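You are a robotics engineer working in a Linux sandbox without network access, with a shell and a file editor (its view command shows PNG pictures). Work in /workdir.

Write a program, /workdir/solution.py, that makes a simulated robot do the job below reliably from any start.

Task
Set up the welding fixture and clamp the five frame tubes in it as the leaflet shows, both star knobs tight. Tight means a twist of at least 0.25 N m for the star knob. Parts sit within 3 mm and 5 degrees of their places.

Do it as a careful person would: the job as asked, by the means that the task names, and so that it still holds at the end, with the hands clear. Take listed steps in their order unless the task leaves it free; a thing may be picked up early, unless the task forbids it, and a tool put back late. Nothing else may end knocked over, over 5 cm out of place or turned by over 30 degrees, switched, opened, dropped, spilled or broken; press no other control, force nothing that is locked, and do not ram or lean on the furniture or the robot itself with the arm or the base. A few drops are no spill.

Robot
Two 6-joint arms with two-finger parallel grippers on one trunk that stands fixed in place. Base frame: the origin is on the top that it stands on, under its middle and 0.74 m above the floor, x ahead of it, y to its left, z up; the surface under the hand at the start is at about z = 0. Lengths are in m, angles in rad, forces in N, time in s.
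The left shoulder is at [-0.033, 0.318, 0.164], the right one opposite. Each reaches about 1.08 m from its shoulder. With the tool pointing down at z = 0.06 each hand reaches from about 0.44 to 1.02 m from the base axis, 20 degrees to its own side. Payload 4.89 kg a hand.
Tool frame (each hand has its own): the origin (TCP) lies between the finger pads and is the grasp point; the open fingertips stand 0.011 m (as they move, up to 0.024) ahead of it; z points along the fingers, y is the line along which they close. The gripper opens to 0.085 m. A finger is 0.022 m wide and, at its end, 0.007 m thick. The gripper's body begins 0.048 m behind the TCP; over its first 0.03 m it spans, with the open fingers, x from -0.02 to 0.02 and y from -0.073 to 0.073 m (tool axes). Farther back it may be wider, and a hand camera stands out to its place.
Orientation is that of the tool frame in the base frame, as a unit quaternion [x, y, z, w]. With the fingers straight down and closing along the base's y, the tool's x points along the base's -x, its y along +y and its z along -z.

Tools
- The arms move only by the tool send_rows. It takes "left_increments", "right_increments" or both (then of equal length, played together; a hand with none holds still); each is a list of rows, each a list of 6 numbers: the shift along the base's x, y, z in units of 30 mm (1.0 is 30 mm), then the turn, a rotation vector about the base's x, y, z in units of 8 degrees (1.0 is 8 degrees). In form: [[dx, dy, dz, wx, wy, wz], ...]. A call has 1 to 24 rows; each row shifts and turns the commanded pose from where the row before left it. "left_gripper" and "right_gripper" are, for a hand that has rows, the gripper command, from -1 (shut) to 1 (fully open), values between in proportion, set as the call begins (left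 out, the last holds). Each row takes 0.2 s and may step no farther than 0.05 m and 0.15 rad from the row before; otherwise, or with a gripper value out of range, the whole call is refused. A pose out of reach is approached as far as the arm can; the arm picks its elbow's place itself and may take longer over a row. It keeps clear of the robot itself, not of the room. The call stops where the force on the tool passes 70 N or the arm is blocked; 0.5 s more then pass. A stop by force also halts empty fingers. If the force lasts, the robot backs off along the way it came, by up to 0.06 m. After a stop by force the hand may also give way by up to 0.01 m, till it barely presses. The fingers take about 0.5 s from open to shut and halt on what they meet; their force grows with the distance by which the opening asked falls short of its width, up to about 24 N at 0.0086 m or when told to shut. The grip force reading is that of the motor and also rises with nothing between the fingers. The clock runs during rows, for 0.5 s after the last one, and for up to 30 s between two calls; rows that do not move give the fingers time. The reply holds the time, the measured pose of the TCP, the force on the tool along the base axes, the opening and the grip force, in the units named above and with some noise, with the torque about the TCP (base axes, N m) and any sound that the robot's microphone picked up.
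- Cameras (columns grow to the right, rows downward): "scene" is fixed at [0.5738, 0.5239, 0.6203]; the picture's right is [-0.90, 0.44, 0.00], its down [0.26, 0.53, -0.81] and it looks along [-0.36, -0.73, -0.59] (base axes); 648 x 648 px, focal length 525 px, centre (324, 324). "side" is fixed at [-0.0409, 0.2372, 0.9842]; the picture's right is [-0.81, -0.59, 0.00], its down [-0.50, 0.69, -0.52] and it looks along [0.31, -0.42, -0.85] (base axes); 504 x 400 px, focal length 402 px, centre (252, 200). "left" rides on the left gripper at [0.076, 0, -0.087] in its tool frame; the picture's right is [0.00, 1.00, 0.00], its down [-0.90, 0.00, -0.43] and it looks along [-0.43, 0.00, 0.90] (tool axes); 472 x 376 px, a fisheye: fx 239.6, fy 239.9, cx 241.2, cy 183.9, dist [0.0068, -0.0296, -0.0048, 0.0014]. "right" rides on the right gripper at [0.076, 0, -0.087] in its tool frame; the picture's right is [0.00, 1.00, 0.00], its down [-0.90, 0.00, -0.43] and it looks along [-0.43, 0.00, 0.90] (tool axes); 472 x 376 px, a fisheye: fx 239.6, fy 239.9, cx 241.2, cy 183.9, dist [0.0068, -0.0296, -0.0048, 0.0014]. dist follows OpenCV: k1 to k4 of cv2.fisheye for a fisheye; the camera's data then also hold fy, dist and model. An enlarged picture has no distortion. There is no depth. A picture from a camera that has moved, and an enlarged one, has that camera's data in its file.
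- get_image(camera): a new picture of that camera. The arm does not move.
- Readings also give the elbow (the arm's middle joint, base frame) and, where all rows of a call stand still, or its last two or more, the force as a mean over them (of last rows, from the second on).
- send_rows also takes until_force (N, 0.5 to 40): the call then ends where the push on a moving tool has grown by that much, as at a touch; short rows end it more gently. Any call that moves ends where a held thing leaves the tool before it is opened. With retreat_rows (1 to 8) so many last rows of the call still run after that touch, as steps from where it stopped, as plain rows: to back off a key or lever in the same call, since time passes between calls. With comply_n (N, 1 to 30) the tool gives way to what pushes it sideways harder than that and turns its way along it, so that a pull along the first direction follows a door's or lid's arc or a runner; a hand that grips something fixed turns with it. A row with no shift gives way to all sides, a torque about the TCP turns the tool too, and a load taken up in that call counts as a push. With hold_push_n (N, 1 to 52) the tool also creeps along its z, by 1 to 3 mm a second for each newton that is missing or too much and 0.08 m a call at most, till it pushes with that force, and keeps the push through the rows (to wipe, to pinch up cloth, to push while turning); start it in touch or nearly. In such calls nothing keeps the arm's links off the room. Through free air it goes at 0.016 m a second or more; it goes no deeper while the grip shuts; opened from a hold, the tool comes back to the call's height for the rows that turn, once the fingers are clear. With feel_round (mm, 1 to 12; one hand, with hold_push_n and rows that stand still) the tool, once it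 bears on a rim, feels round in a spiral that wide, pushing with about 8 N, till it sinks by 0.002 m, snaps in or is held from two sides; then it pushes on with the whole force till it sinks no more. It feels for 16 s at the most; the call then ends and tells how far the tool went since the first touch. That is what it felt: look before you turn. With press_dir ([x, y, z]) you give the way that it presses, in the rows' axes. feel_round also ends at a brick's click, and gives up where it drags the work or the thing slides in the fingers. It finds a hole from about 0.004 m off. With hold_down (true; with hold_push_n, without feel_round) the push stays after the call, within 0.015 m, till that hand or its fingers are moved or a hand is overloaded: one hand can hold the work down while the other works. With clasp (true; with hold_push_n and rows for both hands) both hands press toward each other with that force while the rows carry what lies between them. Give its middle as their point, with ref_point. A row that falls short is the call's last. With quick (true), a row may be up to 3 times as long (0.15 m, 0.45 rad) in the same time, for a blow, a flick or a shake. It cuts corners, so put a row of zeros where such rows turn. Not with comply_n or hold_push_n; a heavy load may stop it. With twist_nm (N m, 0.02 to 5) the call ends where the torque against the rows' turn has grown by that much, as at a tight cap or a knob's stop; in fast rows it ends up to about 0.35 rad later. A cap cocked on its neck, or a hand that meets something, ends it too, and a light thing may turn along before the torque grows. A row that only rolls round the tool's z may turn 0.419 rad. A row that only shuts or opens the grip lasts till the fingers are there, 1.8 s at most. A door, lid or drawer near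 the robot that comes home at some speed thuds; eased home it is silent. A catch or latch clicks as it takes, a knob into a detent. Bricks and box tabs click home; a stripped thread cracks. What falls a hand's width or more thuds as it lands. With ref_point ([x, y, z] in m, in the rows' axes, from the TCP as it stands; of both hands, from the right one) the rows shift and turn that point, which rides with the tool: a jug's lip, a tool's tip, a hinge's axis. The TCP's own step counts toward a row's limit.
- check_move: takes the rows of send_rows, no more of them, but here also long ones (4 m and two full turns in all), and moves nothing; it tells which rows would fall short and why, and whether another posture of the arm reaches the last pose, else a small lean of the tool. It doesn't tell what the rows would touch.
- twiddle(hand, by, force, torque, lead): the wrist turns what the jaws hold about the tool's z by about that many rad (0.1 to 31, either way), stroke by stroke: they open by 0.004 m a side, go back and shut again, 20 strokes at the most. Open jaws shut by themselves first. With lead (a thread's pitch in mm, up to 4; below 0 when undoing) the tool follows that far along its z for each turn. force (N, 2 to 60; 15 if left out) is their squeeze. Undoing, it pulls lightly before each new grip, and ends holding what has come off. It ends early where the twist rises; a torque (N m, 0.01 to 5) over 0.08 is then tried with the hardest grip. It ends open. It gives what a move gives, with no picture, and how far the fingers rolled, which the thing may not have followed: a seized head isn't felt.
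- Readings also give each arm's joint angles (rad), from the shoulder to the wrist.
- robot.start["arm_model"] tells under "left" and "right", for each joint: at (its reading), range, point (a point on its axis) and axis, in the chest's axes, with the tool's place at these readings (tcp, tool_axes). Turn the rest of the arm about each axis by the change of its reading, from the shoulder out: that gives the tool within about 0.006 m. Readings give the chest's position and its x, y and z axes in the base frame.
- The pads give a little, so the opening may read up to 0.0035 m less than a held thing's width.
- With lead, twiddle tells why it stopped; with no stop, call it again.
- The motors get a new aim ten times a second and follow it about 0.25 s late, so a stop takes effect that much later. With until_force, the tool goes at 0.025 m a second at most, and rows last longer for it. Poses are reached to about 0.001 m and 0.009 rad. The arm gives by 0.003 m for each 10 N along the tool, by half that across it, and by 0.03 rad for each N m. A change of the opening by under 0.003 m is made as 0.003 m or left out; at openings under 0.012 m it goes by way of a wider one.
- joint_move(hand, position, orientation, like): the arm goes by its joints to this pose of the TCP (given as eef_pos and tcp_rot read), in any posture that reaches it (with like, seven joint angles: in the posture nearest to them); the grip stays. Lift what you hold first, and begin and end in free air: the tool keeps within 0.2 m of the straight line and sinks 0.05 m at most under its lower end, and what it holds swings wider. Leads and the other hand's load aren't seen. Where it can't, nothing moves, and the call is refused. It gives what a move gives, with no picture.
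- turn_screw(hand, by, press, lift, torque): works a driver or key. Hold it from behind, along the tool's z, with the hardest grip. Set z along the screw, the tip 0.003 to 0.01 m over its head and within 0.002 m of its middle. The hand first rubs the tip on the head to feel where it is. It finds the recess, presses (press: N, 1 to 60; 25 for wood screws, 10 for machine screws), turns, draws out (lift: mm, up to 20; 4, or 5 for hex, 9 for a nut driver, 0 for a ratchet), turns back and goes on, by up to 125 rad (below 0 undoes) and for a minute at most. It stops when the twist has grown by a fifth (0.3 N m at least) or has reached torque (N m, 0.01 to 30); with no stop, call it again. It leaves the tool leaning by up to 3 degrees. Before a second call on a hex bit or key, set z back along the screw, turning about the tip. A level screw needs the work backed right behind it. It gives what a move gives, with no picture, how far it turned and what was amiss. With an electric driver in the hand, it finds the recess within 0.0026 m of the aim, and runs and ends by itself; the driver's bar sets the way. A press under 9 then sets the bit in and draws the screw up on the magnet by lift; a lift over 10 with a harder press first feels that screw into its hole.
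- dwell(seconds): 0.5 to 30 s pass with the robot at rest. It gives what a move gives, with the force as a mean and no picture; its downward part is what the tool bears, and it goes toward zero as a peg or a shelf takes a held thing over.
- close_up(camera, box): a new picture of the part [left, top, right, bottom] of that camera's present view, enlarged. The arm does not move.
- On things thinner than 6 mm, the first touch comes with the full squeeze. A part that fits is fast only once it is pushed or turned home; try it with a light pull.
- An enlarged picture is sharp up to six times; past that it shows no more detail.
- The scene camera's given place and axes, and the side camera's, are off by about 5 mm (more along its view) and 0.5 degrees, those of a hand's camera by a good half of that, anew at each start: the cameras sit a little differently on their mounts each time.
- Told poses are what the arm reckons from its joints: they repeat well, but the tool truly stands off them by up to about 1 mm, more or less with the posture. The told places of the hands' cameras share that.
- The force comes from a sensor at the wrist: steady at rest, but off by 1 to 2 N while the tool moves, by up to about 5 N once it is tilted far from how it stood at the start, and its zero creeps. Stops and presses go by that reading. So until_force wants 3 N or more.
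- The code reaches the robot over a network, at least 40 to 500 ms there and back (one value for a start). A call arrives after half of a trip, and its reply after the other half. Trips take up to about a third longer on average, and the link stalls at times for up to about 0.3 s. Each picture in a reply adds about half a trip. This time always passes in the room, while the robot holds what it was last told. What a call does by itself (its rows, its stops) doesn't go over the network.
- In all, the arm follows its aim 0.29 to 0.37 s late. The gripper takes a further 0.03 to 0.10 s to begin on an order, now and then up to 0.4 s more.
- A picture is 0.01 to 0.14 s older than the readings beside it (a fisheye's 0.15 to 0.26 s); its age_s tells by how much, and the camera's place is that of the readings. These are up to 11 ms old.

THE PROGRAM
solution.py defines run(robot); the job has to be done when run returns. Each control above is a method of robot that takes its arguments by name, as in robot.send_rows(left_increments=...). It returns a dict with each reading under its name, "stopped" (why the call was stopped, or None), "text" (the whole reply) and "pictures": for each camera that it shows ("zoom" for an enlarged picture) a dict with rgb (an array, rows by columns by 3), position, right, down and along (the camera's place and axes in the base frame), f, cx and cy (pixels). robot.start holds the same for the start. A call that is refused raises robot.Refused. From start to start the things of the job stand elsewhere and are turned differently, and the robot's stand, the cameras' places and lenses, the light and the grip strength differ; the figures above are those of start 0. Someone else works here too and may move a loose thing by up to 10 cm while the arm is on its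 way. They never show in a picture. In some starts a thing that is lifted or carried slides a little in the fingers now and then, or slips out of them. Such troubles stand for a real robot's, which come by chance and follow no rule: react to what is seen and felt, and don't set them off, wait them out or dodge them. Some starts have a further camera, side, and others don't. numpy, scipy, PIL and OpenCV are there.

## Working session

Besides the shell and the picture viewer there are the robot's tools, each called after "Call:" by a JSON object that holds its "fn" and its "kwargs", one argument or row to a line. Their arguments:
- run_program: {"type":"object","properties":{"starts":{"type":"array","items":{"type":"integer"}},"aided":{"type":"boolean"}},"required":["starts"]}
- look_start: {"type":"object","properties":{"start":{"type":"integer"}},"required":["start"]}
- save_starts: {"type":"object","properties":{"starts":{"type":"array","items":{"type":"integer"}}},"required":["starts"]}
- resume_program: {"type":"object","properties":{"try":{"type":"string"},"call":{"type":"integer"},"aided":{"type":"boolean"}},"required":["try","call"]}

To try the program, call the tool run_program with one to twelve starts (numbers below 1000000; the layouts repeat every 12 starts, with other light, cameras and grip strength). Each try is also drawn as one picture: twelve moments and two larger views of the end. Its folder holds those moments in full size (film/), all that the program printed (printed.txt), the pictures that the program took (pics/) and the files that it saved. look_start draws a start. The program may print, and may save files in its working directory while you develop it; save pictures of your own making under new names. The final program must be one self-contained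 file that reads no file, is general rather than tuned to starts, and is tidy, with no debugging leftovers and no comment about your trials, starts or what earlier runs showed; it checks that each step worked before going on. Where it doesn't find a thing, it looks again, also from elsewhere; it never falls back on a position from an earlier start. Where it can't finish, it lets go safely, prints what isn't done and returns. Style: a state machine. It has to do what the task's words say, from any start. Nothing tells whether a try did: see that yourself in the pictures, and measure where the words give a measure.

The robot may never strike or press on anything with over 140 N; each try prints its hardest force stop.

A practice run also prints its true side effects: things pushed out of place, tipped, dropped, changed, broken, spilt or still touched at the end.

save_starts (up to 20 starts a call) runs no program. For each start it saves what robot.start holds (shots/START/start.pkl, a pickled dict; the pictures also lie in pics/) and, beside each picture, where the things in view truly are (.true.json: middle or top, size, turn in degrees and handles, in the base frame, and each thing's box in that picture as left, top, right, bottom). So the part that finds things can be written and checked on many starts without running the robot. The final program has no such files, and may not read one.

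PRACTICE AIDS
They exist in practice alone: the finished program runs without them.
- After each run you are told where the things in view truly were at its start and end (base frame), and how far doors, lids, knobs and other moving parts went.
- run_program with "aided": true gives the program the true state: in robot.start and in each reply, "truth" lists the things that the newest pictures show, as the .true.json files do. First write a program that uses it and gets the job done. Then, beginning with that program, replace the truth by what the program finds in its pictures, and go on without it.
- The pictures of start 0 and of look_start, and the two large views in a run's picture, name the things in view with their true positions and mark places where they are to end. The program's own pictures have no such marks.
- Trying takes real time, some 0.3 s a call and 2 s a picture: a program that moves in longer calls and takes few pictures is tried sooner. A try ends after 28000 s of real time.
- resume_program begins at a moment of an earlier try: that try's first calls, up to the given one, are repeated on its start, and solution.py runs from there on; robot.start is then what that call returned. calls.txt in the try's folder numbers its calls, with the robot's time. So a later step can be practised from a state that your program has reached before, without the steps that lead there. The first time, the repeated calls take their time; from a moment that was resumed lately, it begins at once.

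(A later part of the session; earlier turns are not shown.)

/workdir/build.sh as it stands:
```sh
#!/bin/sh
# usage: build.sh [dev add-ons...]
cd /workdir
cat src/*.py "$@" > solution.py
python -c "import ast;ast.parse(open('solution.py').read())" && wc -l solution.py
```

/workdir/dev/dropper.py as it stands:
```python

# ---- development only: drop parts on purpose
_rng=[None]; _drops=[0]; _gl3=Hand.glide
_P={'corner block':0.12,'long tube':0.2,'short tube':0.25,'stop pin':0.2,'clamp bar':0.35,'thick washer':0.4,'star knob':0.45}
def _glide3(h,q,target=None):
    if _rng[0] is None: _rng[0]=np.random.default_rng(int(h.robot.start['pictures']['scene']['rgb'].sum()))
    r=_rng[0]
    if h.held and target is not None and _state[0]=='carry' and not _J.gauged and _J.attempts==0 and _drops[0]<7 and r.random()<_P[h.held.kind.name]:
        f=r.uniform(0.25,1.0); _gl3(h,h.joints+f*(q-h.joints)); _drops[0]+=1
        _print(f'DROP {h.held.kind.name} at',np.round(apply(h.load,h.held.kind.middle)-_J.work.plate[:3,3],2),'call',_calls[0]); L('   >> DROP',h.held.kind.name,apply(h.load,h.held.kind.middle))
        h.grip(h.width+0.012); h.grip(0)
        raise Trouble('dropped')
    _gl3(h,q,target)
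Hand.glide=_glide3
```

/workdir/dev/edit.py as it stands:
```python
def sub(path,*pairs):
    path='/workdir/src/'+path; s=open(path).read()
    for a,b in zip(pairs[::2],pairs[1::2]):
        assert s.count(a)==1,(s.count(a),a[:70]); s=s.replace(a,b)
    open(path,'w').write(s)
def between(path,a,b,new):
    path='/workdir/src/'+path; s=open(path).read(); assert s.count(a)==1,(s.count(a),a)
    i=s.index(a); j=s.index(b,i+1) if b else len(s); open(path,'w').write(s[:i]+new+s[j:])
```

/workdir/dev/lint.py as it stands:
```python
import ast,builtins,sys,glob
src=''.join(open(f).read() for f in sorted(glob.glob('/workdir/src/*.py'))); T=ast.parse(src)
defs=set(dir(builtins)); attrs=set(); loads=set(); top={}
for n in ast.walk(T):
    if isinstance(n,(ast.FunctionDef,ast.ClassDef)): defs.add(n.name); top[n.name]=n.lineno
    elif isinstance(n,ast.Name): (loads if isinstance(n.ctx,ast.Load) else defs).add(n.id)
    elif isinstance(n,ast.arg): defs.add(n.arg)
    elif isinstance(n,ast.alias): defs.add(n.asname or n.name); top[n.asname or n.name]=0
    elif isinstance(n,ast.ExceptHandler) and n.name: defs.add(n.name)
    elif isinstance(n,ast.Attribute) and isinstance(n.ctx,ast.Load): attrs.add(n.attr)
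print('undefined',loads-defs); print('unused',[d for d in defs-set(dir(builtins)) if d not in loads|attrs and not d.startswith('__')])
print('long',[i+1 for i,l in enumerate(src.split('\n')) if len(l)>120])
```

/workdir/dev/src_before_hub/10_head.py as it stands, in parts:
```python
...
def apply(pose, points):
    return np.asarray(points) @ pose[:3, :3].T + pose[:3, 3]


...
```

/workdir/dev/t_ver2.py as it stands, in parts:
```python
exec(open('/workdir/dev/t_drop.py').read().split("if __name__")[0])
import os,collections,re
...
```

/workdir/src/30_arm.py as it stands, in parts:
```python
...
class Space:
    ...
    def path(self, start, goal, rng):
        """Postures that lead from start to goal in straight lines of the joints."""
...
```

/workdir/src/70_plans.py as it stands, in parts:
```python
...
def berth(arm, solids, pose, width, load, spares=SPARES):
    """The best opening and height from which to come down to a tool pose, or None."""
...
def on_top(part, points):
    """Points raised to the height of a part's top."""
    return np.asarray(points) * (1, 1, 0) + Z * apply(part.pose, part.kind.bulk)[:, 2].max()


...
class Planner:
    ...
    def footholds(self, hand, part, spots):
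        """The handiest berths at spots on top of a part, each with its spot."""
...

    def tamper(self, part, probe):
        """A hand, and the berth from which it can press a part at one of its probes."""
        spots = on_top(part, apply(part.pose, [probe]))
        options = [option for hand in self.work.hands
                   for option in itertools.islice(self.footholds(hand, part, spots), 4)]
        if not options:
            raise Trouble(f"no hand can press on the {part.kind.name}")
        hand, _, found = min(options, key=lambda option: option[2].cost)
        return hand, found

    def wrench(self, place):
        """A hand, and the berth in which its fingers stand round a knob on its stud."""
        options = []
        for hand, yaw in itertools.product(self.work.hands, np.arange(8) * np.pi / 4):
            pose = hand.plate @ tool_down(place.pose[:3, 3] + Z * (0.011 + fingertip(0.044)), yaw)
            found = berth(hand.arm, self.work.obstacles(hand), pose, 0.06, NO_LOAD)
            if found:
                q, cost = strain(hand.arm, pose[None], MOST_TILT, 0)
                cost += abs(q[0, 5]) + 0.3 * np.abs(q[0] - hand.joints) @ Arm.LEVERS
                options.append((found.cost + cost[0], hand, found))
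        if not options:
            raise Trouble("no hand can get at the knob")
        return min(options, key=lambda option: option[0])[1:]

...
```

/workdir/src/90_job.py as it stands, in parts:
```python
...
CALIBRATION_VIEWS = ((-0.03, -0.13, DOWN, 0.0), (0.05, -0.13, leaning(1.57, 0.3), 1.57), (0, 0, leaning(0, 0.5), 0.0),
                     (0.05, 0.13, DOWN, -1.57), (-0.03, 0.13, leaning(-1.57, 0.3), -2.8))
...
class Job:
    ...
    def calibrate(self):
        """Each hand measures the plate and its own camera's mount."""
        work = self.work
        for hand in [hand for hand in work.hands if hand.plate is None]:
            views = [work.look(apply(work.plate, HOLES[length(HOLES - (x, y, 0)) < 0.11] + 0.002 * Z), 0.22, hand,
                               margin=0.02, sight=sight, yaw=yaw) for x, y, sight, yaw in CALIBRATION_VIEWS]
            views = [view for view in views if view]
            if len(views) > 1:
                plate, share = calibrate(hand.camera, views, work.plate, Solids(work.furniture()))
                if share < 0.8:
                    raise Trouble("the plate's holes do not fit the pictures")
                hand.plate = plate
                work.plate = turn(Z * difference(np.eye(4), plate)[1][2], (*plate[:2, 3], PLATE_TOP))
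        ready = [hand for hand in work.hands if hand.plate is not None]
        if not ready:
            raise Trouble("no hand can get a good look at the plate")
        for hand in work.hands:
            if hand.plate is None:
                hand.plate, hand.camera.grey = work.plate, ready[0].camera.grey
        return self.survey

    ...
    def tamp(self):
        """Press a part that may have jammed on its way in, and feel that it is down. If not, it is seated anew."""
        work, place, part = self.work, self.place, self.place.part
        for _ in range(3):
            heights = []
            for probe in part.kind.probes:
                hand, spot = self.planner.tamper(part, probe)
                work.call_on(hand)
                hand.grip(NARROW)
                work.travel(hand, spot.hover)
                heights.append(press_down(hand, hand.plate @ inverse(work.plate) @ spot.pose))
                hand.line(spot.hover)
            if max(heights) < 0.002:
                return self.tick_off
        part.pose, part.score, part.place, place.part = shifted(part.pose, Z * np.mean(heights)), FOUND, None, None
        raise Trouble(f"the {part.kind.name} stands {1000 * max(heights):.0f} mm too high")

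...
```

```bash
cd /workdir; cat src/30_arm.py src/60_workplace.py
```

```text
# ------------------------------------------------------------------ arm model

FULL_OPENING = 0.085
SELF_GAP = 0.022                # the hand and its load keep this far from the robot's own body
SENSOR = -0.14 * Z              # the force sensor's place in the tool frame


def fingertip(opening):
    """How far the fingertips stand ahead of the TCP."""
    return np.sqrt(0.057 ** 2 - (opening / 2 - 0.0065) ** 2) - 0.033


def finger_balls(opening):
    """The fingers as balls (x, y, z, radius) in the tool frame."""
    y, tip = opening / 2, fingertip(opening)
    knuckle = np.array([0, y + 0.024, tip - 0.051, 0.012])
    root = np.array([0, 0.061, -0.062 - 0.3 * opening, 0.012])
    balls = [(x, y + 0.0036, tip - back, 0.0036)
             for x in (-0.0074, 0, 0.0074) for back in (0.0036, 0.011, 0.018, 0.026, 0.034)]
    balls += [(x, y + out, tip - back, 0) for x in (-0.011, 0.011)
              for out, back in ((0, 0), (0.007, 0), (0.007, 0.009), (0.007, 0.018), (0.007, 0.027))]
    balls += [(0, y + 0.0066, tip - back, 0.0063) for back in (0.014, 0.023, 0.032)]
    balls += [(x, y + 0.009, tip - 0.046, 0.009) for x in (-0.007, 0.007)]
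    balls += [(x, y / 2 + 0.01, -0.052, 0.009) for x in (-0.011, 0.011)]
    balls += list(np.linspace(knuckle, root, 3))
    balls = np.array(balls)
    return np.vstack([balls, balls * (1, -1, 1, 1)])


PALM_BALLS = np.array(
    [(0, y, -0.068, 0.021) for y in (-0.014, 0.014)] + [(0, y, -0.088, 0.031) for y in (-0.013, 0.013)]
    + [(0, 0, -0.115, 0.04), (0.055, 0, -0.112, 0.013)]
    + [(-0.04, y, z, 0.018) for y in (-0.007, 0.007) for z in (-0.093, -0.108)])
CAMERA_BALL = np.array([(0.081, 0, -0.099, 0.022)])


def hand_balls(*openings):
    return np.vstack([finger_balls(w) for w in openings] + [PALM_BALLS, CAMERA_BALL])


class Arm:
    """Kinematics of one arm, elbow up. The left one is the right one's mirror image."""

    UPPER, FORE, OFFSET, WRIST, TOOL = 0.425, 0.392, 0.134, 0.100, 0.242
    CAP = 0.038                 # more room behind the wrist's links, for their housings
    LINK_RADII = np.array([0.066, 0.062, 0.056, 0.06, 0.043, 0.045, 0.045, 0.043])
    LINK_BALLS = (0, 3, 7, 3, 8, 4, 3, 4)
    LEVERS = np.array([0.9, 0.9, 0.65, 0.4, 0.35, 0.18])
    JOINTS = [0, 1, 3, 4, 5, 6]

    def __init__(self, model, chest):
        self.mirror = np.array([1, np.sign(model["axis"][0][2]), 1])
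        self.shoulder = np.add(model["point"][0], chest)
        self.limits = np.array(model["range"])[self.JOINTS] + (0.08, -0.08)
        self.limits[2, 0] = 0.3
        self.limits[4] = 0.35, np.pi - 0.35

    def forward(self, q):
        """Tool poses and link axes (pairs of end points) for rows of joint angles."""
        q = np.atleast_2d(q).T[..., None]
        out, side = np.cos(q[0]) * X + np.sin(q[0]) * Y, np.cos(q[0]) * Y - np.sin(q[0]) * X
        bend = q[1] + q[2]
        pitch = bend - q[3]
        elbow = self.UPPER * (np.sin(q[1]) * out + np.cos(q[1]) * Z)
        wrist = elbow + self.FORE * (np.sin(bend) * out + np.cos(bend) * Z)
        ahead = np.cos(pitch) * out - np.sin(pitch) * Z
        z = np.cos(q[4]) * side - np.sin(q[4]) * (np.sin(pitch) * out + np.cos(pitch) * Z)
        x = -np.cos(q[5]) * ahead - np.sin(q[5]) * np.cross(z, ahead)
        bow = wrist + self.OFFSET * side
        hub = bow + self.WRIST * ahead
        links = np.array([
            (0 * out - 0.13 * Z, 0 * out + 0.02 * Z), (0 * out, 0.155 * side),
            (0.138 * side, elbow + 0.138 * side), (elbow + 0.155 * side, elbow + 0.02 * side),
            (elbow + 0.007 * side, wrist + 0.007 * side), (wrist - 0.015 * side, bow),
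            (bow - 0.015 * ahead, hub), (hub - 0.02 * z, hub + 0.1 * z)])
        x, z = x * self.mirror, z * self.mirror
        poses = np.tile(np.eye(4), (len(x), 1, 1))
        poses[:, :3] = np.stack([x, np.cross(z, x), z, hub * self.mirror + self.TOOL * z + self.shoulder], 2)
        return poses, links.transpose(2, 0, 1, 3) * self.mirror + self.shoulder

    def solve(self, poses):
        """Joint angles for tool poses, and whether the arm can take them."""
        poses = np.reshape(poses, (-1, 4, 4))
        x, z = poses[:, :3, 0] * self.mirror, poses[:, :3, 2] * self.mirror
        hub = (poses[:, :3, 3] - self.shoulder) * self.mirror - self.TOOL * z
        reach = length(hub[:, :2])
        q0 = np.arctan2(hub[:, 1], hub[:, 0]) - np.arcsin(self.OFFSET / np.maximum(reach, self.OFFSET))
        out = np.c_[np.cos(q0), np.sin(q0), 0 * q0]
        q4 = angle(z, np.cross(Z, out))
        pitch = np.arctan2(-np.sum(z * out, 1), -z[:, 2])
        ahead = np.cos(pitch)[:, None] * out - np.sin(pitch)[:, None] * Z
        bow = hub - self.WRIST * ahead
        r, h = np.sum(bow * out, 1), bow[:, 2]
        cosine = (r * r + h * h - self.UPPER ** 2 - self.FORE ** 2) / (2 * self.UPPER * self.FORE)
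        q2 = np.arccos(np.clip(cosine, -1, 1))
        q1 = np.arctan2(r, h) - np.arctan2(self.FORE * np.sin(q2), self.UPPER + self.FORE * np.cos(q2))
        q5 = np.arctan2(-np.sum(x * np.cross(z, ahead), 1), -np.sum(x * ahead, 1))
        q = np.c_[q0, q1, q2, q1 + q2 - pitch, q4, q5]
        allowed = np.all((q > self.limits[:, 0]) & (q < self.limits[:, 1]), axis=1)
        return q, allowed & (reach > self.OFFSET + 0.04)

    def balls(self, q, carried):
        """The arm and the balls that ride with the tool: middles, radii, and the link axes."""
        poses, links = self.forward(q)
        middles = [np.linspace(links[:, k, 0], links[:, k, 1], n, axis=1)
                   for k, n in enumerate(self.LINK_BALLS)]
        middles.append(np.einsum("bij,nj->bni", poses[:, :3, :3], carried[:, :3]) + poses[:, None, :3, 3])
        radii = np.r_[np.repeat(self.LINK_RADII, self.LINK_BALLS), carried[:, 3]]
        return np.concatenate(middles, axis=1), radii, links

    def clearance(self, q, carried, solids):
        """For each posture, the least gap of the tool's balls and of the links.

        The links' gap counts toward the solids, the bench and the robot itself.
        """
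        middles, radii, links = self.balls(q, carried)
        gaps = np.minimum(solids.distance(middles), middles[..., 2]) - radii
        first = np.cumsum((0,) + self.LINK_BALLS)
        tool = first[-1]
        caps = links[:, 5:, 0] + self.CAP * unit(links[:, 5:, 0] - links[:, 5:, 1])
        cap_gaps = np.minimum(solids.distance(caps), caps[..., 2]) - self.LINK_RADII[5:]
        link_gap = np.minimum(gaps[:, :tool].min(1), cap_gaps.min(1))
        for link, beyond, margin in ((0, 5, SELF_GAP), (1, 5, SELF_GAP), (2, 6, SELF_GAP), (4, 7, 0)):
            a, b = links[:, None, link, 0], links[:, None, link, 1]
            offset = middles[:, first[beyond]:] - a
            share = np.clip(np.sum(offset * (b - a), -1) / np.sum((b - a) ** 2, -1), 0, 1)
            own = length(offset - share[..., None] * (b - a)) - radii[first[beyond]:]
            link_gap = np.minimum(link_gap, own.min(1) - self.LINK_RADII[link] - margin)
        return gaps[:, tool:], link_gap

    def prisms(self, q, margin=SELF_GAP):
        """The whole arm as solids, from its foot to its hand."""
        poses, links = self.forward(q)
        hand = Prism(poses[0] @ frame((0.02, 0, -0.06)), np.add((0.08, 0.07, 0.08), margin))
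        return [rod(a, b, r + margin) for (a, b), r in zip(links[0], self.LINK_RADII)] + [hand]


def tool_down(position, yaw=0.0):
    return turn(Z * yaw, position) @ turn(Y * np.pi)


# ------------------------------------------------------------------ paths

TRAVEL_FLOOR = 0.065            # nothing travels lower than this
TRAVEL_GAP = 0.012
LINK_GAP = 0.012


class Space:
    """The room as one arm finds it, with what its tool carries."""

    def __init__(self, arm, solids, carried):
        self.arm, self.solids, self.carried = arm, solids, carried

    def slack(self, q):
        """By how much postures keep the gaps that travelling needs."""
        tool, links = self.arm.clearance(q, self.carried, self.solids)
        poses, _ = self.arm.forward(q)
        heights = poses[:, 2, :3] @ self.carried[:, :3].T + poses[:, 2, 3:] - self.carried[:, 3]
        return np.min([tool.min(1) - TRAVEL_GAP, links - LINK_GAP, heights.min(1) - TRAVEL_FLOOR], axis=0)

    def open_way(self, a, b, allowance):
        steps = 2 + int(np.abs(b - a) @ self.arm.LEVERS / 0.025)
        line = np.linspace(a, b, steps)
        return all(self.slack(q).min() >= allowance for q in (line[::5], line))

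    def path(self, start, goal, rng):
        """Postures that lead from start to goal in straight lines of the joints."""
        allowance = min(0, self.slack(np.array([start, goal])).min()) - 0.001
        if self.open_way(start, goal, allowance):
            return [goal]
        ends, _ = self.arm.forward([start, goal])
        raised = [shifted(pose, Z * up) for pose in ends for up in (0.04, 0.1, 0.18, 0.3)]
        for count in (0, 40, 160):
            q, allowed = self.arm.solve(raised)
            nodes = np.vstack([q[allowed], self._scatter(start, goal, count, rng)])
            nodes = np.vstack([start, goal, nodes[self.slack(nodes) > 0]] if len(nodes) else [start, goal])
            way = self._search(nodes, allowance)
            if way:
                return way
        raise Trouble("no free path")

    def _scatter(self, start, goal, count, rng):
        """Random postures between the two and round them: with the tool down, and like theirs."""
        if count == 0:
            return np.zeros((0, 6))
        spots = rng.uniform((0.25, -0.1, 0.12), (0.75, 0.1, 0.55), (count, 3))
        q, allowed = self.arm.solve([tool_down(s + self.arm.shoulder * (1, 1, 0)) for s in spots])
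        for joint in (0, 5):
            low, high = sorted((start[joint], goal[joint]))
            q[:, joint] = np.clip(rng.uniform(low - 0.5, high + 0.5, count), *self.arm.limits[joint])
        ends, _ = self.arm.forward([start, goal])
        offsets = rng.uniform((-0.1, -0.2, 0), (0.25, 0.2, 0.25), (count, 3))
        near, possible = self.arm.solve([shifted(ends[k % 2], offset) for k, offset in enumerate(offsets)])
        return np.vstack([q[allowed], near[possible]])

    def _search(self, nodes, allowance):
        """The shortest way from node 0 to node 1; edges are checked as they come up."""
        cost = np.abs(nodes[:, None] - nodes[None]) @ self.arm.LEVERS + 0.15
        queue, before, checks = [(0.0, 0.0, 0, 0)], {}, 0
        while queue and checks < 900:
            _, spent, node, parent = heapq.heappop(queue)
            if node in before:
                continue
            checks += 1
            if node and not self.open_way(nodes[parent], nodes[node], allowance):
                continue
            before[node] = parent
            if node == 1:
                way = []
                while node:
                    way.insert(0, nodes[node])
                    node = before[node]
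                return way
            for other in range(1, len(nodes)):
                if other not in before:
                    total = spent + cost[node, other]
                    heapq.heappush(queue, (total + (other != 1) * 1.5 * cost[other, 1], total, other, node))
        return None


# ------------------------------------------------------------------ moving a hand


class Hand:
    """One arm of the real robot: its readings and its moves."""

    def __init__(self, robot, name, readings):
        self.robot, self.name, self.readings = robot, name, readings
        self.arm = Arm(robot.start["arm_model"][name], robot.start["chest position"])
        self.parking = None             # the posture in which it waits
        self.aim = self.pose            # the pose that was last commanded
        self.opening = FULL_OPENING     # the opening that was last asked for
        self.camera = Camera(name, robot.start["pictures"][name], self.pose)
        self.plate = None               # the plate's pose as this arm reckons it
        self.held = None                # a Part whose pose is in the tool frame
        self.held_width = 0.0

    def read(self, key):
        return np.array(self.readings[f"{self.name}_{key}"], float)

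    @property
    def pose(self):
        return frame(self.read("eef_pos"), Rotation.from_quat(self.read("tcp_rot")).as_matrix())

    @property
    def joints(self):
        return self.read("joint angles")[Arm.JOINTS]

    @property
    def width(self):
        return float(self.read("width"))

    @property
    def load(self):
        """The pose of the held part."""
        return self.pose @ self.held.pose

    @property
    def wrist_torque(self):
        """The torque about the sensor, which is free of the force reading's noise."""
        return self.read("torque") - np.cross(self.pose[:3, :3] @ SENSOR, self.read("force"))

    def carried(self):
        balls = hand_balls(self.width)
        return np.vstack([balls, self.held.kind.balls(self.held.pose)]) if self.held else balls

    def note(self, reply):
        self.readings.update(reply)
        return reply

    def follow(self, poses, **options):
        """Send the poses as rows. Returns why the call was stopped, or None."""
        poses = list(poses)
        while poses:
            rows = []
            for pose in poses[:24]:
                shift, vector = difference(self.aim, pose)
                rows.append([float(v) for v in (*shift / 0.03, *np.degrees(vector) / 8)])
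                self.aim = pose
            poses = poses[24:]
            reply = self.note(self.robot.send_rows(**{f"{self.name}_increments": rows}, **options))
            if reply["stopped"] or "hold_push_n" in options or "comply_n" in options:
                self.aim = self.pose
            if "blocked" in str(reply["stopped"]):
                raise Trouble(f"the {self.name} arm was blocked")
            if reply["stopped"]:
                return reply["stopped"]
        return None

    def line(self, target, step=0.02, **options):
        """Go straight to a pose. Returns why the move was stopped, or None."""
        start = self.aim
        shift, vector = difference(start, target)
        count = int(max(length(shift) / step, length(vector) / min(0.12, 6 * step))) + 1
        stopped = self.follow([between(start, target, k / count) for k in range(1, count + 1)], **options)
        if stopped and length(shift) > 0.002:
            self.aim = between(start, target, (self.pose[:3, 3] - start[:3, 3]) @ shift / (shift @ shift))
        return stopped

    def lower(self, pose, force, step=0.005):
        """Bring the held part to a pose, up to a touch. Returns whether it touched."""
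        stopped = self.line(pose @ inverse(self.held.pose), step, until_force=force)
        self.check_hold()
        return bool(stopped)

    def holds(self):
        return self.held is not None and abs(self.width - self.held_width) < 0.006

    def check_hold(self):
        if not self.holds():
            raise Trouble(f"the {self.held.kind.name} is not in the fingers")

    def take_bearings(self):
        """Free of load, the hand stands where it was commanded to, also after the robot has felt its way."""
        shift, vector = difference(self.aim, self.pose)
        if length(shift) > 0.0015 or length(vector) > 0.015:
            self.aim = self.pose

    def glide(self, q, target=None):
        """Go along a straight line of the joints, easing in and out."""
        self.take_bearings()
        line, _ = self.arm.forward(np.linspace(self.joints, q, 41))
        steps = [difference(a, b) for a, b in zip(line, line[1:])]
        pace = max(max(length(s) / 0.044, length(v) / 0.13) for s, v in steps) * 40
        count = int(max(pace, np.abs(q - self.joints).max() / 0.2)) + 1
        shares = np.r_[0.4, np.ones(count - 1), 0.4, 0.2].cumsum()
        shares /= shares[-1]
        poses, _ = self.arm.forward(self.joints + shares[:, None] * (q - self.joints))
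        target = poses[-1] if target is None else target
        before, after = inverse(line[0]) @ self.aim, inverse(poses[-1]) @ target
        stopped = self.follow([p @ between(before, after, s) for p, s in zip(poses, shares)] + [target])
        shift, vector = difference(self.pose, target)
        if stopped or length(shift) > 0.006 or length(vector) > 0.04:
            self.aim = self.pose
            raise Trouble(f"the {self.name} arm did not get where it was sent ({stopped or 'it fell short'})")
        self.aim = between(self.aim, self.pose, 0.4)

    def grip(self, opening):
        self.opening = min(opening, FULL_OPENING)
        command = {f"{self.name}_gripper": 2 * self.opening / FULL_OPENING - 1}
        self.follow([self.aim] * 3, **command)


# ------------------------------------------------------------------ the workplace

DOWN = -Z


def leaning(azimuth, lean):
    """A line of sight that leans off the vertical."""
    return np.array([np.sin(lean) * np.cos(azimuth), np.sin(lean) * np.sin(azimuth), -np.cos(lean)])


def widened(points, margin):
    return np.vstack([points + margin * way for way in (X, Y, -X, -Y)])


class Workplace:
    """The two hands and what is known of the bench; moves and looks that avoid collisions."""

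    def __init__(self, robot):
        self.robot, self.readings = robot, dict(robot.start)
        self.hands = [Hand(robot, name, self.readings) for name in HANDS]
        self.rng = np.random.default_rng(1)
        self.plate = None
        self.parts = []                 # all that are known, but for a held one
        self.spurned = []               # (hand, tool pose) at which something went wrong
        self.choose_parking()

    def choose_parking(self):
        """Each arm waits swung as far round its own side as the room allows."""
        postures = np.array([(swung, -0.1, 1.55, 1.45, np.pi / 2, 0) for swung in np.linspace(0, -2.5, 26)])
        for hand in self.hands:
            slack = Space(hand.arm, Solids(self.furniture()), hand_balls(FULL_OPENING)).slack(postures)
            hand.parking = postures[max(np.argmin(np.r_[slack > 0, False]) - 1, 0)]

    def other(self, hand):
        return self.hands[hand is self.hands[0]]

    def furniture(self):
        if self.plate is None:
            return mast() + UNSEEN_BENCH
        return mast() + fixture(self.plate) + surroundings(self.plate)

    def things(self, but=None):
        return self.furniture() + [p for part in self.parts if part is not but for p in part.prisms()]

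    @contextmanager
    def without(self, part):
        """The bench as it will be once a part has been taken away."""
        parts, self.parts = self.parts, [other for other in self.parts if other is not part]
        try:
            yield
        finally:
            self.parts = parts

    def whereabouts(self, part):
        """The middle of a part in the base frame, whether it is held or not."""
        holder = [hand.pose for hand in self.hands if hand.held is part]
        return apply(holder[0], part.middle) if holder else part.middle

    def obstacles(self, hand, but=None):
        """What a hand has to keep clear of, with the other arm parked."""
        other = self.other(hand)
        return Solids(self.things(but) + other.arm.prisms(other.parking))

    def space(self, hand):
        other = self.other(hand)
        return Space(hand.arm, Solids(self.things() + other.arm.prisms(other.joints)), hand.carried())

    def spite(self, hand, poses):
        """What it costs to try again near poses that failed."""
        cost = np.zeros(len(poses))
        for who, pose in self.spurned:
            if who is hand:
                near = length(poses[:, :3, 3] - pose[:3, 3]) < 0.13
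                cost += near * (0.3 + 2 * (length((poses - pose)[:, :3, :3].reshape(-1, 9)) < 0.3))
        return cost

    def travel(self, hand, pose):
        """Bring a hand to a pose through free air."""
        q, allowed = hand.arm.solve(pose)
        try:
            if not allowed[0]:
                raise Trouble(f"a pose is out of the {hand.name} arm's reach")
            *way, last = self.space(hand).path(hand.joints, q[0], self.rng)
            for posture in way:
                hand.glide(posture)
            hand.glide(last, pose)
        except Trouble:
            if not hand.held or hand.holds():
                self.spurned.append((hand, pose))
            raise

    def rise(self, hand):
        """Lift a hand straight up until it is well clear of everything."""
        poses = np.array([shifted(hand.aim, Z * lift) for lift in np.arange(0, 0.13, 0.01)])
        q, allowed = hand.arm.solve(poses)
        count = np.argmin(np.r_[allowed, False])
        if count:
            best = np.argmax(np.minimum(self.space(hand).slack(q[:count]), 0.04) - 0.001 * np.arange(count))
            if best:
                hand.line(poses[best], step=0.005, until_force=25)

    def park(self, hand):
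        if np.abs(hand.joints - hand.parking).max() > 0.1:
            self.travel(hand, hand.arm.forward(hand.parking)[0][0])

    def call_on(self, hand):
        """Make room for a hand."""
        self.park(self.other(hand))

    def snap(self, hand, points):
        """A picture of the points from where the hand is."""
        hand.follow([hand.aim])
        reply = self.robot.close_up(camera=hand.name, box=hand.camera.box(hand.pose, points))
        other = self.other(hand)
        arms = hand.arm.prisms(hand.joints, 0.008)[:-2] + other.arm.prisms(other.joints, 0.008)
        return View(reply["pictures"]["zoom"], hand.camera, hand.pose, finger_balls(hand.width), arms)

    def viewpoint(self, hand, points, distance, sight=DOWN, yaw=None):
        """The cost and tool pose of the best look at the points, as near to the wish as can be."""
        sights = [sight, DOWN] + [leaning(a, lean) for lean in (0.3, 0.6, 0.9) for a in np.arange(8) * np.pi / 4]
        middle, poses, costs = points.mean(0), [], []
        for way, farther, k in itertools.product(sights, (1, 1.35), range(8)):
            heading = k * np.pi / 4 + (yaw or 0)
            pose = turn(swing(DOWN, way)) @ tool_down((0, 0, 0), heading) @ turn(Y * 0.15)
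            eye = middle - way * distance * farther
            poses.append(shifted(pose, eye - apply(pose, hand.camera.mount[:3, 3])))
            costs.append(3 * angle(way, sight) + 2 * (farther - 1) + (yaw is not None) * min(k, 8 - k))
        q, allowed = hand.arm.solve(poses)
        solids = self.obstacles(hand)
        allowed[allowed] = Space(hand.arm, solids, hand_balls(FULL_OPENING)).slack(q[allowed]) > 0
        costs = np.array(costs) + 0.4 * np.abs(q - hand.joints) @ Arm.LEVERS + self.spite(hand, np.array(poses))
        best = np.inf, None
        for k in sorted(np.flatnonzero(allowed), key=costs.__getitem__):
            if costs[k] >= best[0]:
                break
            eye = apply(poses[k], hand.camera.mount[:3, 3])
            blockers = Solids(solids.prisms + hand.arm.prisms(q[k], 0.008)[:-2])
            hidden = blockers.first_hit(eye, unit(points - eye)) < length(points - eye) - 0.003
            if costs[k] + 6 * hidden.mean() < best[0]:
                best = costs[k] + 6 * hidden.mean(), poses[k]
        return best

    def look(self, points, distance, hand=None, margin=0.0, **wish):
        """Move a hand, or the better placed one, to look at the points. None if it cannot."""
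        options = [(*self.viewpoint(h, points, distance, **wish), h) for h in ([hand] if hand else self.hands)]
        _, pose, hand = min(options, key=lambda option: option[0])
        if pose is None:
            return None
        self.call_on(hand)
        if hand.opening < FULL_OPENING:
            hand.grip(FULL_OPENING)
        self.travel(hand, pose)
        return self.snap(hand, widened(points, margin))
```

```bash
cd /workdir; cat > /tmp/e1.py <<'EOF'
import sys; sys.path.insert(0,'/workdir/dev')
from edit import *
between('70_plans.py','    def tamper(self, part, probe):','    def wrench(self, place):','''    def tampers(self, part):
        """For each of a part's probes that a hand can press on: that hand and its berth."""
        for spot in on_top(part, apply(part.pose, part.kind.probes)):
            options = [option for hand in self.work.hands
                       for option in itertools.islice(self.footholds(hand, part, [spot]), 4)]
            if options:
                hand, _, found = min(options, key=lambda option: option[2].cost)
                yield hand, found

''')
sub('90_job.py','''            for probe in part.kind.probes:
                hand, spot = self.planner.tamper(part, probe)
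''','''            for hand, spot in self.planner.tampers(part):
''','if max(heights) < 0.002:','if max(heights, default=0) < 0.002:',
'''margin=0.02, sight=sight, yaw=yaw) for x, y, sight, yaw in CALIBRATION_VIEWS]''',
'''margin=0.02, sight=sight, yaw=yaw + 0.5 * self.troubles)
                     for x, y, sight, yaw in CALIBRATION_VIEWS]''')
EOF
python /tmp/e1.py; cat src/40_sight.py | sed -n 150,295p
```

```text
class Chart:
    """A grid over part of the bench, on which pictures are laid flat."""

    PITCH = 0.002

    def __init__(self, low, high, plate=None):
        xs, ys = (np.arange(a, b, self.PITCH) for a, b in zip(low, high))
        self.xy = np.stack(np.meshgrid(xs, ys, indexing="ij"), axis=-1)
        self.shape = self.xy.shape[:2]
        self.ground = np.zeros(self.shape) if plate is None else ground(plate, self.xy)

    def points(self, height):
        return np.dstack([self.xy, self.ground + height])

    def lay(self, view, layer, height):
        return view.sample(layer, view.project(self.points(height)))

    def _where(self, test, height):
        """The cells whose points pass a test, worked out on a coarser grid."""
        coarse = self.points(height)[::3, ::3]
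        passed = ndimage.binary_erosion(test(coarse.reshape(-1, 3)).reshape(coarse.shape[:2]), border_value=1)
        return passed.repeat(3, 0).repeat(3, 1)[:self.shape[0], :self.shape[1]]

    def seen(self, view, solids, height):
        return self._where(lambda points: view.sees(points, solids), height)

    def clear_of(self, view, solids, colour, height):
        """The cells that have nothing of a colour behind them."""
        return self._where(lambda points: ~view.shows(solids, colour, view.project(points)), height)

    def grain(self, view, height):
        """How clearly edges run through the cells, by the cosine and sine of twice their normal's angle."""
        a, b = np.gradient(self.lay(view, view.logs, height), axis=(0, 1))
        return np.sum([a * a - b * b, 2 * a * b], axis=-1) / np.sum(a * a + b * b + 0.03 ** 2, axis=-1)

    def relief(self, solids):
        """How high the solids reach over each cell."""
        points = self.points(0).reshape(-1, 3)
        eye = points.mean(0) + 200 * Z
        rays = unit(points - eye)
        return np.maximum(eye[2] + solids.first_hit(eye, rays) * rays[:, 2], 0).reshape(self.shape)

    def covers(self, point):
        return np.all((point[:2] > self.xy[0, 0] + 0.04) & (point[:2] < self.xy[-1, -1] - 0.04))

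    def cells(self, points):
        cells = np.rint((points[..., :2] - self.xy[0, 0]) / self.PITCH).astype(int)
        return tuple(np.moveaxis(np.clip(cells, 0, np.subtract(self.shape, 1)), -1, 0))

    @classmethod
    def stencil(cls, radius):
        """Offsets of the cells round a middle cell."""
        span = np.arange(-int(radius / cls.PITCH), int(radius / cls.PITCH) + 1) * cls.PITCH
        return np.stack(np.meshgrid(span, span, indexing="ij"), axis=-1)


def correlate(layer, stencil):
    return cv2.filter2D(layer, -1, stencil.astype(np.float32), borderType=cv2.BORDER_CONSTANT)


# ------------------------------------------------------------------ finding the plate


def find_plate(view):
    """The pose that fits the plate's grid of holes best, and the share of holes seen there."""
    below = view.pose[:2, 3]
    chart = Chart(below - 0.5, below + 0.5)
    light = chart.lay(view, view.logs[..., 2], PLATE_TOP)
    spots = ndimage.grey_closing(cv2.GaussianBlur(light, (0, 0), 1.5), 13) - cv2.GaussianBlur(light, (0, 0), 1.5)
    spots = cv2.GaussianBlur(np.clip(spots / 0.4, 0, 1), (0, 0), 1) * chart.seen(view, Solids([]), PLATE_TOP)
    offsets = Chart.stencil(0.24)
    best = (0, None)
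    for yaw in np.radians(np.arange(-30, 31, 1.5)):
        stencil = np.zeros(offsets.shape[:2])
        for marks, sign in ((HOLES, 1), (BETWEEN_HOLES, -1)):
            cells = np.rint((apply(turn(Z * yaw), marks)[:, :2] - offsets[0, 0]) / Chart.PITCH).astype(int)
            stencil[cells[:, 0], cells[:, 1]] = sign / len(marks)
        score = correlate(spots, stencil)
        if score.max() > best[0]:
            best = score.max(), turn(Z * yaw, (*chart.xy.reshape(-1, 2)[score.argmax()], PLATE_TOP))
    return best[1], best[0]


def rims(view, pose, middles, radius, count=16):
    """Points on level circles in a frame, and their outward normals in the picture."""
    t = np.arange(count) * 2 * np.pi / count
    spokes = np.c_[np.cos(t), np.sin(t), 0 * t]
    points = (np.reshape(middles, (-1, 1, 3)) + radius * spokes).reshape(-1, 3)
    ahead = points + 1e-4 * np.tile(np.cross(Z, spokes), (len(points) // count, 1))
    tangents = unit(view.project(apply(pose, ahead)) - view.project(apply(pose, points)))
    return points, tangents[:, ::-1] * (-1, 1)


def nudged(pose, x):
    return pose @ turn(x[3:6], x[:3])


def darkest_near(view, points):
    """The pixels of a level pattern of points, shifted by less than half the holes' spacing to where it is darkest."""
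    offsets = np.pad(Chart.stencil(0.022).reshape(-1, 1, 2), ((0, 0), (0, 0), (0, 1)))
    pixels = view.project(points + offsets)
    return pixels[np.argmin(view.sample(view.logs[..., 2], pixels).mean(1))]


def calibrate(camera, views, plate, solids):
    """Fit the camera's mount and the plate's pose to the rims of the holes.

    Sets the camera's error and grey. Returns the plate's pose and the share of the rims that fit.
    """
    camera.error = np.eye(4)
    for reach in (0.02, 0.005, 0.003, 0.0015, 0.001):
        found, rough = [], reach > HOLE_RADIUS
        for view in views:
            points, normals = rims(view, plate, HOLES, HOLE_RADIUS - 0.001 * rough)
            seen = view.sees(apply(plate, points) * (1, 1, 0) + PLATE_TOP * Z, solids, border=12)
            if seen.any():
                points, normals = points[seen], normals[seen]
                if rough:
                    pixels, weights = darkest_near(view, apply(plate, points)), np.full(len(points), 0.02)
                else:
                    pixels, weights = view.edges(apply(plate, points), normals, reach, -view.logs[..., 2])
                found.append((view, points, normals, pixels, weights))
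        if not found:
            return plate, 0.0
        weights = np.concatenate([entry[-1] for entry in found])

        def gaps(x):
            moved = nudged(plate, x[6:])
            return np.concatenate([
                np.sum(normals * (view.project(apply(moved, points), nudged(view.pose, x)) - pixels), axis=1)
                / view.scale(apply(plate, points)) for view, points, normals, pixels, _ in found])

        def misfit(x):
            mount, lie = difference(np.eye(4), nudged(camera.error, x)), nudged(plate, x[6:])
            return 1000 * np.concatenate([weights * gaps(x), mount[0] * 0.1, mount[1] * 0.02, lie[2, :2] * 0.05,
                                          [(lie[2, 3] - PLATE_TOP) * 0.1]])

        x = optimize.least_squares(misfit, np.zeros(12), loss="soft_l1", f_scale=250 * reach, x_scale=0.001).x
        share = np.mean((weights > 0.3) & (np.abs(gaps(x)) < 0.0006))
        camera.error, plate = nudged(camera.error, x), nudged(plate, x[6:])
    bare = apply(plate, BETWEEN_HOLES)
    camera.grey = np.median(np.vstack(
        [view.sample(view.logs, view.project(bare)[None])[0, view.sees(bare, solids)] for view in views]), axis=0)
    return plate, share
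```

```bash
cd /workdir; cat src/50_parts.py
```

```text
# ------------------------------------------------------------------ finding the parts

FOUND = 0.35                    # the least score of an outline that counts as a part
SURE = 0.7                      # with this score there is no need to search on
# How far a pose may be off: three shifts and three turns.
LYING = np.array([0.02, 0.02, 0, 0, 0, 0.5])
NEARLY_LYING = np.array([0.02, 0.02, 0.002, 0.02, 0.02, 0.5])
TUMBLED = np.array([0.02, 0.02, 0.005, 0.1, 0.1, 0.5])
ANYHOW = np.array([0.02, 0.02, 0.02, 0.3, 0.3, 0.5])


def outline(view, kind, pose, whole):
    """Points of a part, in its frame, that make its outline in a view, and their normals."""
    pieces, scale = [], view.scale(apply(pose, kind.middle))
    spacing = np.clip(8 / scale, 0.002, 0.004)
    for corners in kind.hulls if whole else kind.coloured(pose[2, :3]):
        pixels = view.project(apply(pose, corners))
        order = cv2.convexHull(pixels.astype(np.float32), returnPoints=False).ravel()
        sides = np.roll(pixels[order], -1, axis=0) - pixels[order]
        pieces.append((corners[order], pixels[order], unit(sides)[:, ::-1] * (1, -1)))
    all_points, all_normals = [], []
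    for corners, pixels, normals in pieces:
        sides = np.roll(corners, -1, axis=0) - corners
        spans = np.minimum(length(sides), length(np.roll(pixels, -1, axis=0) - pixels) / scale)
        ends = np.cumsum(spans)
        stations = np.arange(spacing / 2, ends[-1], spacing)
        k = np.searchsorted(ends, stations)
        points = corners[k] + sides[k] * (1 - (ends[k] - stations) / spans[k])[:, None]
        outside = view.project(apply(pose, points)) + normals[k] * 0.001 * scale
        free = np.all([np.max(outside @ n.T - np.sum(p * n, axis=1), axis=1) > 0 for _, p, n in pieces], axis=0)
        all_points.append(points[free])
        all_normals.append(normals[k][free])
    if kind.bore and abs(pose[2, 2]) > 0.7:
        side = np.sign(pose[2, 2])
        points, normals = rims(view, pose, Z * side * kind.body[0].half[2], kind.bore)
        all_points.append(points)
        all_normals.append(-side * normals)
    return np.vstack(all_points), np.vstack(all_normals)


def visible_outline(view, kind, pose, solids, whole=False):
    points, normals = outline(view, kind, pose, whole)
    pegs = [peg.moved(pose) for peg in kind.pegs]
    seen = view.sees(apply(pose, points), Solids(solids.prisms + pegs) if pegs else solids, border=6)
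    return points[seen], normals[seen]


def showing(views, kind, pose):
    """The views that may hold something of a part."""
    middle = apply(pose, kind.middle)
    return [view for view in views if np.all(
        np.abs(view.project(middle) - view.size / 2) < view.size / 2 + kind.size * view.scale(middle))]


def contrast(kind, pose, views, solids):
    """How well a kind's colour ends at its outline: on the whole, and on its worst side.

    Before things of the same colour, an edge in the picture has to do instead.
    """
    steps, sides = [], []
    for view in views:
        points, normals = visible_outline(view, kind, pose, solids)
        if len(points):
            points = apply(pose, points)
            across = normals * np.maximum(0.0025 * view.scale(points), 2)[:, None]
            pixels = view.project(points)
            beside = np.array([pixels - across, pixels + across])
            inner, outer = view.sample(view.colours[kind.colour], beside)
            step = inner - outer
            doubtful = np.any([view.shows(solids, kind.colour, side) for side in beside], axis=0)
            if doubtful.any():
                step = np.where(doubtful, inner * np.clip(2 * view.sharpness(points, normals) - 0.7, 0, 1), step)
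            steps.append(step)
            way = normals @ view.pose[:2, :2].T
            sides.append(np.floor(np.arctan2(way[:, 1], way[:, 0]) * 4 / np.pi))
    if sum(map(len, steps)) < 12:
        return 0.0
    steps, sides = np.concatenate(steps), np.concatenate(sides)
    worst = min(steps[sides == k].mean() for k in set(sides) if np.sum(sides == k) > 1)
    return float(2 * steps.mean() + worst) / 3


def score(kind, pose, views, solids):
    """How well the views bear out a part at a pose."""
    agreement = []
    for view, (point, normal, shown) in itertools.product(views, kind.marks):
        point = apply(pose, point[None])
        if angle(pose[:3, :3] @ normal, view.pose[:3, 3] - point[0]) < 0.8 and view.sees(point, solids)[0]:
            colour = view.sample(view.colours[kind.colour], view.project(point)[None])[0, 0]
            agreement.append(1 - abs(colour - shown))
    return contrast(kind, pose, views, solids) * np.interp(np.mean(agreement or [1]), (0.1, 0.6), (0.3, 1))


def fit(kind, pose, views, solids, play, reaches=(0.007, 0.004, 0.002, 0.0012), axes=np.eye(3)):
    """The pose near a given one that best fits the part's outline in the views.

    The play tells how far the given pose may be off, along and about the axes.
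    """
    middle, x = apply(pose, kind.middle), np.zeros(6)

    def posed(x):
        return shifted(turn_about(middle, axes @ (x * play)[3:]) @ pose, axes @ (x * play)[:3])

    for reach in reaches:
        found, now = [], posed(x)
        for view, piece in itertools.product(views, (kind, *kind.trim)):
            points, normals = visible_outline(view, piece, now, solids)
            if len(points):
                pixels, weights = view.edges(apply(now, points), normals, reach, view.colours[piece.colour])
                noise = np.hypot(0.5, reach / 4 * view.scale(apply(now, points)))
                found.append((view, points, normals, pixels, weights, noise))

        def misfit(x):
            rows, moved = [x], posed(x)
            for view, points, normals, pixels, weights, noise in found:
                off = np.sum(normals * (view.project(apply(moved, points)) - pixels), axis=1) / noise
                rows.append(0.5 * weights * off / (1 + off ** 2) ** 0.3)
            return np.concatenate(rows)

        x = optimize.least_squares(misfit, x, method="lm", ftol=1e-3).x
    return posed(x)


def slide(kind, pose, view, downs):
    """Where a part now sits that had this pose in the fingers; None if it has not moved.

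    It can only have slid down, in one of these directions of the tool's frame, and turned
    between the pads. Its silhouette is tried on the picture's edges for all such moves,
    and a move has to earn its place by a clearly better match.
    """
    axes, pinch = view.tool[:3, :3], apply(view.tool, 0.012 * Z)
    ways = unit(np.linspace(*downs, 1 + int(angle(*downs) / 0.3))[::-1] * (1, 0, 1)) @ axes.T
    falls, drifts, ways = (np.array(column) for column in zip(*itertools.product(
        np.arange(26) / 1000, np.linspace(-1, 1, 7), ways)))
    levers = np.cross(apply(pose, kind.middle) - pinch, ways) @ axes[:, 1]
    best = -np.inf, None
    for pitch in np.radians(np.arange(-60, 61, 2)):
        turned = turn_about(pinch, pitch * axes[:, 1]) @ pose
        points, normals = visible_outline(view, kind, turned, Solids([]), whole=True)
        shifts = falls[:, None] * ways + drifts[:, None] * np.cross(axes[:, 1], ways) * (0.001 + 0.012 * abs(pitch))
        moved = (falls > 0.0015) | (pitch != 0)
        doubt = 0.07 * moved + 3 * falls + 0.02 * np.abs(drifts)
        doubt += abs(pitch) * np.where(levers * np.sign(pitch) > 0.006, 0.15, 0.6)
        if len(points) > 12:
            merit = view.sharpness(apply(turned, points) + shifts[:, None], normals).mean(1) - doubt
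            k = np.argmax(merit)
            if merit[k] > best[0]:
                best = merit[k], shifted(turned, shifts[k]) if falls[k] > 0.0025 or abs(pitch) > 0.1 else None
    return best[1]


def footprints(kind, rest, yaw):
    """Stencils of the part seen from above, of a band round it, and of the grain of its outline."""
    pose = kind.resting(rest, yaw, 0, 0, 0)
    offsets = Chart.stencil(kind.size + 0.014)
    inside = np.zeros(offsets.shape[:2], np.uint8)
    for corners in kind.hulls:
        cells = (apply(pose, corners)[:, 1::-1] - offsets[0, 0]) / Chart.PITCH
        cv2.fillConvexPoly(inside, cv2.convexHull(np.int32(cells * 16)), 1, shift=4)
    distance = ndimage.distance_transform_edt(inside == 0) * Chart.PITCH
    core, band = ndimage.binary_erosion(inside), (distance > 0.002) & (distance < 0.009)
    a, b = np.gradient(ndimage.gaussian_filter(inside.astype(float), 0.6))
    return core / core.sum(), band / band.sum(), np.array([a * a - b * b, 2 * a * b]) / np.sum(a * a + b * b)


def proposals(kind, rest, views, chart, solids, lift=0.0, by_edges=False):
    """Poses at which the views, laid flat at the part's height, show its shape in its colour.

    Before things of the same colour only its edges can give it away.
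    """
    height = lift + np.mean([apply(rest, c)[:, 2].mean() + 0.002 for c in kind.coloured(rest[2, :3])])
    sums, weights = np.zeros((4, *chart.shape), np.float32), np.zeros((2, *chart.shape), np.float32)
    for view in views:
        seen = chart.seen(view, solids, height)
        masks = np.array([seen & chart.clear_of(view, solids, kind.colour, height), seen])
        sums[:2] += masks * chart.lay(view, view.colours[kind.colour], height)
        weights += masks
        if by_edges and seen.any():
            sums[2:] += seen * chart.grain(view, height)
    telling, colour, *grain = sums / np.maximum(weights, 1)[[0, 1, 1, 1]]
    upright = abs(rest[2, 2]) > 0.99
    period = kind.period if upright or kind in TUBES else 2 * np.pi
    yaws = np.arange(0, period + 1e-6, min(0.008 / kind.size, 0.25))
    best, best_yaw = np.zeros((2, *chart.shape))
    for yaw in yaws:
        core, band, rim = footprints(kind, rest, yaw)
        match = correlate((telling + colour) / 2 if by_edges else telling, core - band)
        if by_edges:
            match += correlate(colour, core) * sum(map(correlate, grain, rim))
        best_yaw[match > best] = yaw
        best = np.maximum(best, match)
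    peaks = np.argwhere((best == ndimage.maximum_filter(best, 9)) & (best > 0.2))
    peaks = sorted(map(tuple, peaks), key=lambda cell: -best[cell])
    return [kind.resting(rest, best_yaw[cell], *chart.xy[cell], chart.ground[cell]) for cell in peaks]


def overlaps(part, solids):
    """Whether a part lies well inside other things."""
    core = part.kind.middle + 0.6 * (part.kind.skin - part.kind.middle)
    return np.mean(solids.distance(apply(part.pose, core) + 0.002 * Z) < 0) > 0.15


def refined(kind, pose, views, solids):
    """The part near a pose. It keeps that pose's height and tilt unless the views speak against them."""
    pose = fit(kind, pose, views, solids, LYING)
    parts = [Part(kind, pose, score(kind, pose, views, solids))]
    if len(views) > 1 and 0.1 < parts[0].score < 0.65:
        pose = fit(kind, pose, views, solids, ANYHOW)
        if apply(pose, kind.corners)[:, 2].min() > -0.0025:
            parts.append(Part(kind, pose, score(kind, pose, views, solids) - 0.12))
    return max(parts, key=lambda part: part.score)


def lying(kind, count, views, chart, plate, things):
    """Possible parts of a kind that lie on the bench or the rack as they usually do."""
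    solids, found = Solids(things), []

    def possible(pose):
        above_bench = apply(pose, kind.corners)[:, 2].min() > -0.006
        return above_bench and over(BENCH, plate, pose[:3, 3]) and not overlaps(Part(kind, pose), solids)

    for rest in kind.rests[:kind.usual] + [UPRIGHT] * (kind in PLUGS):
        poses = proposals(kind, rest, views, chart, solids)
        poses = itertools.islice(filter(possible, poses), 2 * count + 2)
        found += [refined(kind, pose, showing(views, kind, pose), solids) for pose in poses]
    return found


def settled(kind, pose, chart, relief):
    """The pose in which a part, let down at this one, comes to rest on a relief."""
    weight = apply(pose, kind.bulk.mean(0))
    points, tilt = apply(pose, kind.bulk) - weight, np.zeros(3)
    steps = np.array(list(itertools.product((0, -1, 1, -3, 3), (0, -1, 1, -3, 3), [0])))
    for size in [0.03] * 10 + [0.01] * 3:
        tilts = tilt + size * steps
        tilted = points @ Rotation.from_rotvec(tilts).as_matrix().transpose(0, 2, 1)
        heights = np.max(relief[chart.cells(weight + tilted)] - tilted[..., 2], axis=1)
        best = np.argmin(heights + 0.002 * length(tilts))
        tilt = tilts[best]
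    return shifted(turn_about(weight, tilt) @ pose, Z * (heights[best] - weight[2]))


def tumbled(kind, count, views, chart, plate, things):
    """Possible parts of a kind that lie any way up, also across or on top of other things."""
    solids, starts = Solids(things), []
    relief = chart.relief(solids)
    reliefs = relief, ndimage.grey_erosion(relief, 5)
    for rest, lift in itertools.product(kind.rests, (0, 0.016, 0.032)):
        poses = proposals(kind, rest, views, chart, solids, lift, by_edges=True)[:count + 2]
        spins = _spins({KNOB: 6, BLOCK: 2}.get(kind, 1) if abs(rest[2, 2]) < 0.9 else 1)    # alike from above
        for pose, spin, heights in itertools.product(poses, spins, reliefs):
            middle = frame(apply(pose, kind.middle))
            start = settled(kind, middle @ spin @ inverse(middle) @ pose, chart, heights)
            new = all(np.abs(apply(start, kind.skin) - apply(other, kind.skin)).max() > 0.005 for other in starts)
            if new and over(BENCH, plate, start[:3, 3]) and start[2, 3] < 0.15:
                starts.append(start)
    return likeliest(kind, 8 + 4 * count, starts, views, plate, solids, TUMBLED)


def by_trim(kind, count, views, chart, plate, things):
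    """Possible parts of a kind that point any way round a speck of their trim's colour."""
    solids, specks, starts = Solids(things), [], []
    pieces = [(piece, rest) for piece in kind.trim for rest in piece.rests]
    for (piece, rest), lift in itertools.product(pieces, (0.004, 0.02, -0.012, 0.036)):
        for pose in proposals(piece, rest, views, chart, solids, lift)[:count + 1]:
            speck = apply(pose, piece.middle) + Z * lift
            if over(BENCH, plate, speck) and all(length(speck - other) > 0.012 for other in specks):
                specks.append(speck)
                starts += [shifted(spin @ turn(X * tilt) @ frame(-piece.middle), speck)
                           for tilt in np.linspace(0, np.pi, 7) for spin in _spins(1 + int(10 * np.sin(tilt)))]
    rough = likeliest(kind, 3 * count, starts, views, plate, solids, ANYHOW)
    starts = [part.pose @ turn(Z * kind.period * k / 3) for part in rough for k in range(3)]
    return likeliest(kind, 3 * count, starts, views, plate, solids, ANYHOW)


def likeliest(kind, count, starts, views, plate, solids, play):
    """The best of the parts that can be fitted near some poses. They have to rest on something."""

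    def fitted(pose, reaches):
        near = showing(views, kind, pose)
        pose = fit(kind, pose, near, solids, play, reaches)
        points = apply(pose, kind.bulk)
        gap = min(solids.distance(points).min(), points[:, 2].min())
        return Part(kind, pose, score(kind, pose, near, solids) - 0.05 - 40 * max(abs(gap) - 0.003, 0))

    rough = [fitted(start, (0.007, 0.004)) for start in starts]
    rough.sort(key=lambda part: -credit(part, views, plate, solids))
    return [fitted(part.pose, (0.004, 0.002, 0.0012)) for part in rough[:count]]


def credit(part, views, plate, solids):
    """A candidate's score: more if its trim shows, less where a shadow or what sits on a stud could pass for it."""
    kind, height = part.kind, part.middle[2] - plate[2, 3]
    trim = sum(max(contrast(piece, part.pose, showing(views, kind, part.pose), solids), 0) for piece in kind.trim)
    doubtful = kind is KNOB and height < STUD_TOP or kind is WASHER and height > 0.044
    return part.score + 0.5 * trim - 0.25 * (doubtful and over(PLATE, plate, part.middle))


def times_missed(part, misses):
    """How often a loose part of this kind could not be had at this spot."""
    near = [miss for miss in misses if miss.kind is part.kind and length(miss.middle - part.middle) < 0.015]
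    return 0 if part.place else len(near)


def find_parts(kind, count, views, chart, plate, things, guesses, misses, sure):
    """Up to so many parts of a kind, each with room of its own. The search goes on until all are sure."""
    solids = Solids(things)
    expected = [refined(kind, pose, showing(views, kind, pose), solids) for pose in guesses]
    credits = {part: credit(part, views, plate, solids) for part in expected}

    def rank(part):
        return credits[part] + (0.12 if part in expected else -0.1 * times_missed(part, misses))

    for search in (lying, by_trim, tumbled):
        found, parts = search(kind, count, views, chart, plate, things), []
        credits.update((part, credit(part, views, plate, solids)) for part in found)
        for part in sorted(credits, key=rank, reverse=True):
            taken = Solids(things + [p for other in parts for p in other.prisms()])
            if credits[part] > FOUND and len(parts) < count and not overlaps(part, taken):
                parts.append(part)
        if len(parts) == count and all(min(rank(part), credits[part]) > sure for part in parts):
            break
    return parts
```

```bash
cd /workdir; cat > dev/opt4.py <<'EOF'
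cv2.setNumThreads(1)
_P.update({'corner block':0.35,'long tube':0.1,'short tube':0.15,'stop pin':0.25,'clamp bar':0.1,'thick washer':0.1,'star knob':0.1})
_lp=leaflet_places
def leaflet_places():
    ps=_lp()
    for p in ps: p.doubted=True
    return ps
EOF
./build.sh dev/trace.py dev/dropper.py dev/opt4.py; python dev/lint.py
```

```text
2758 solution.py
undefined set()
unused ['_']
long []
```

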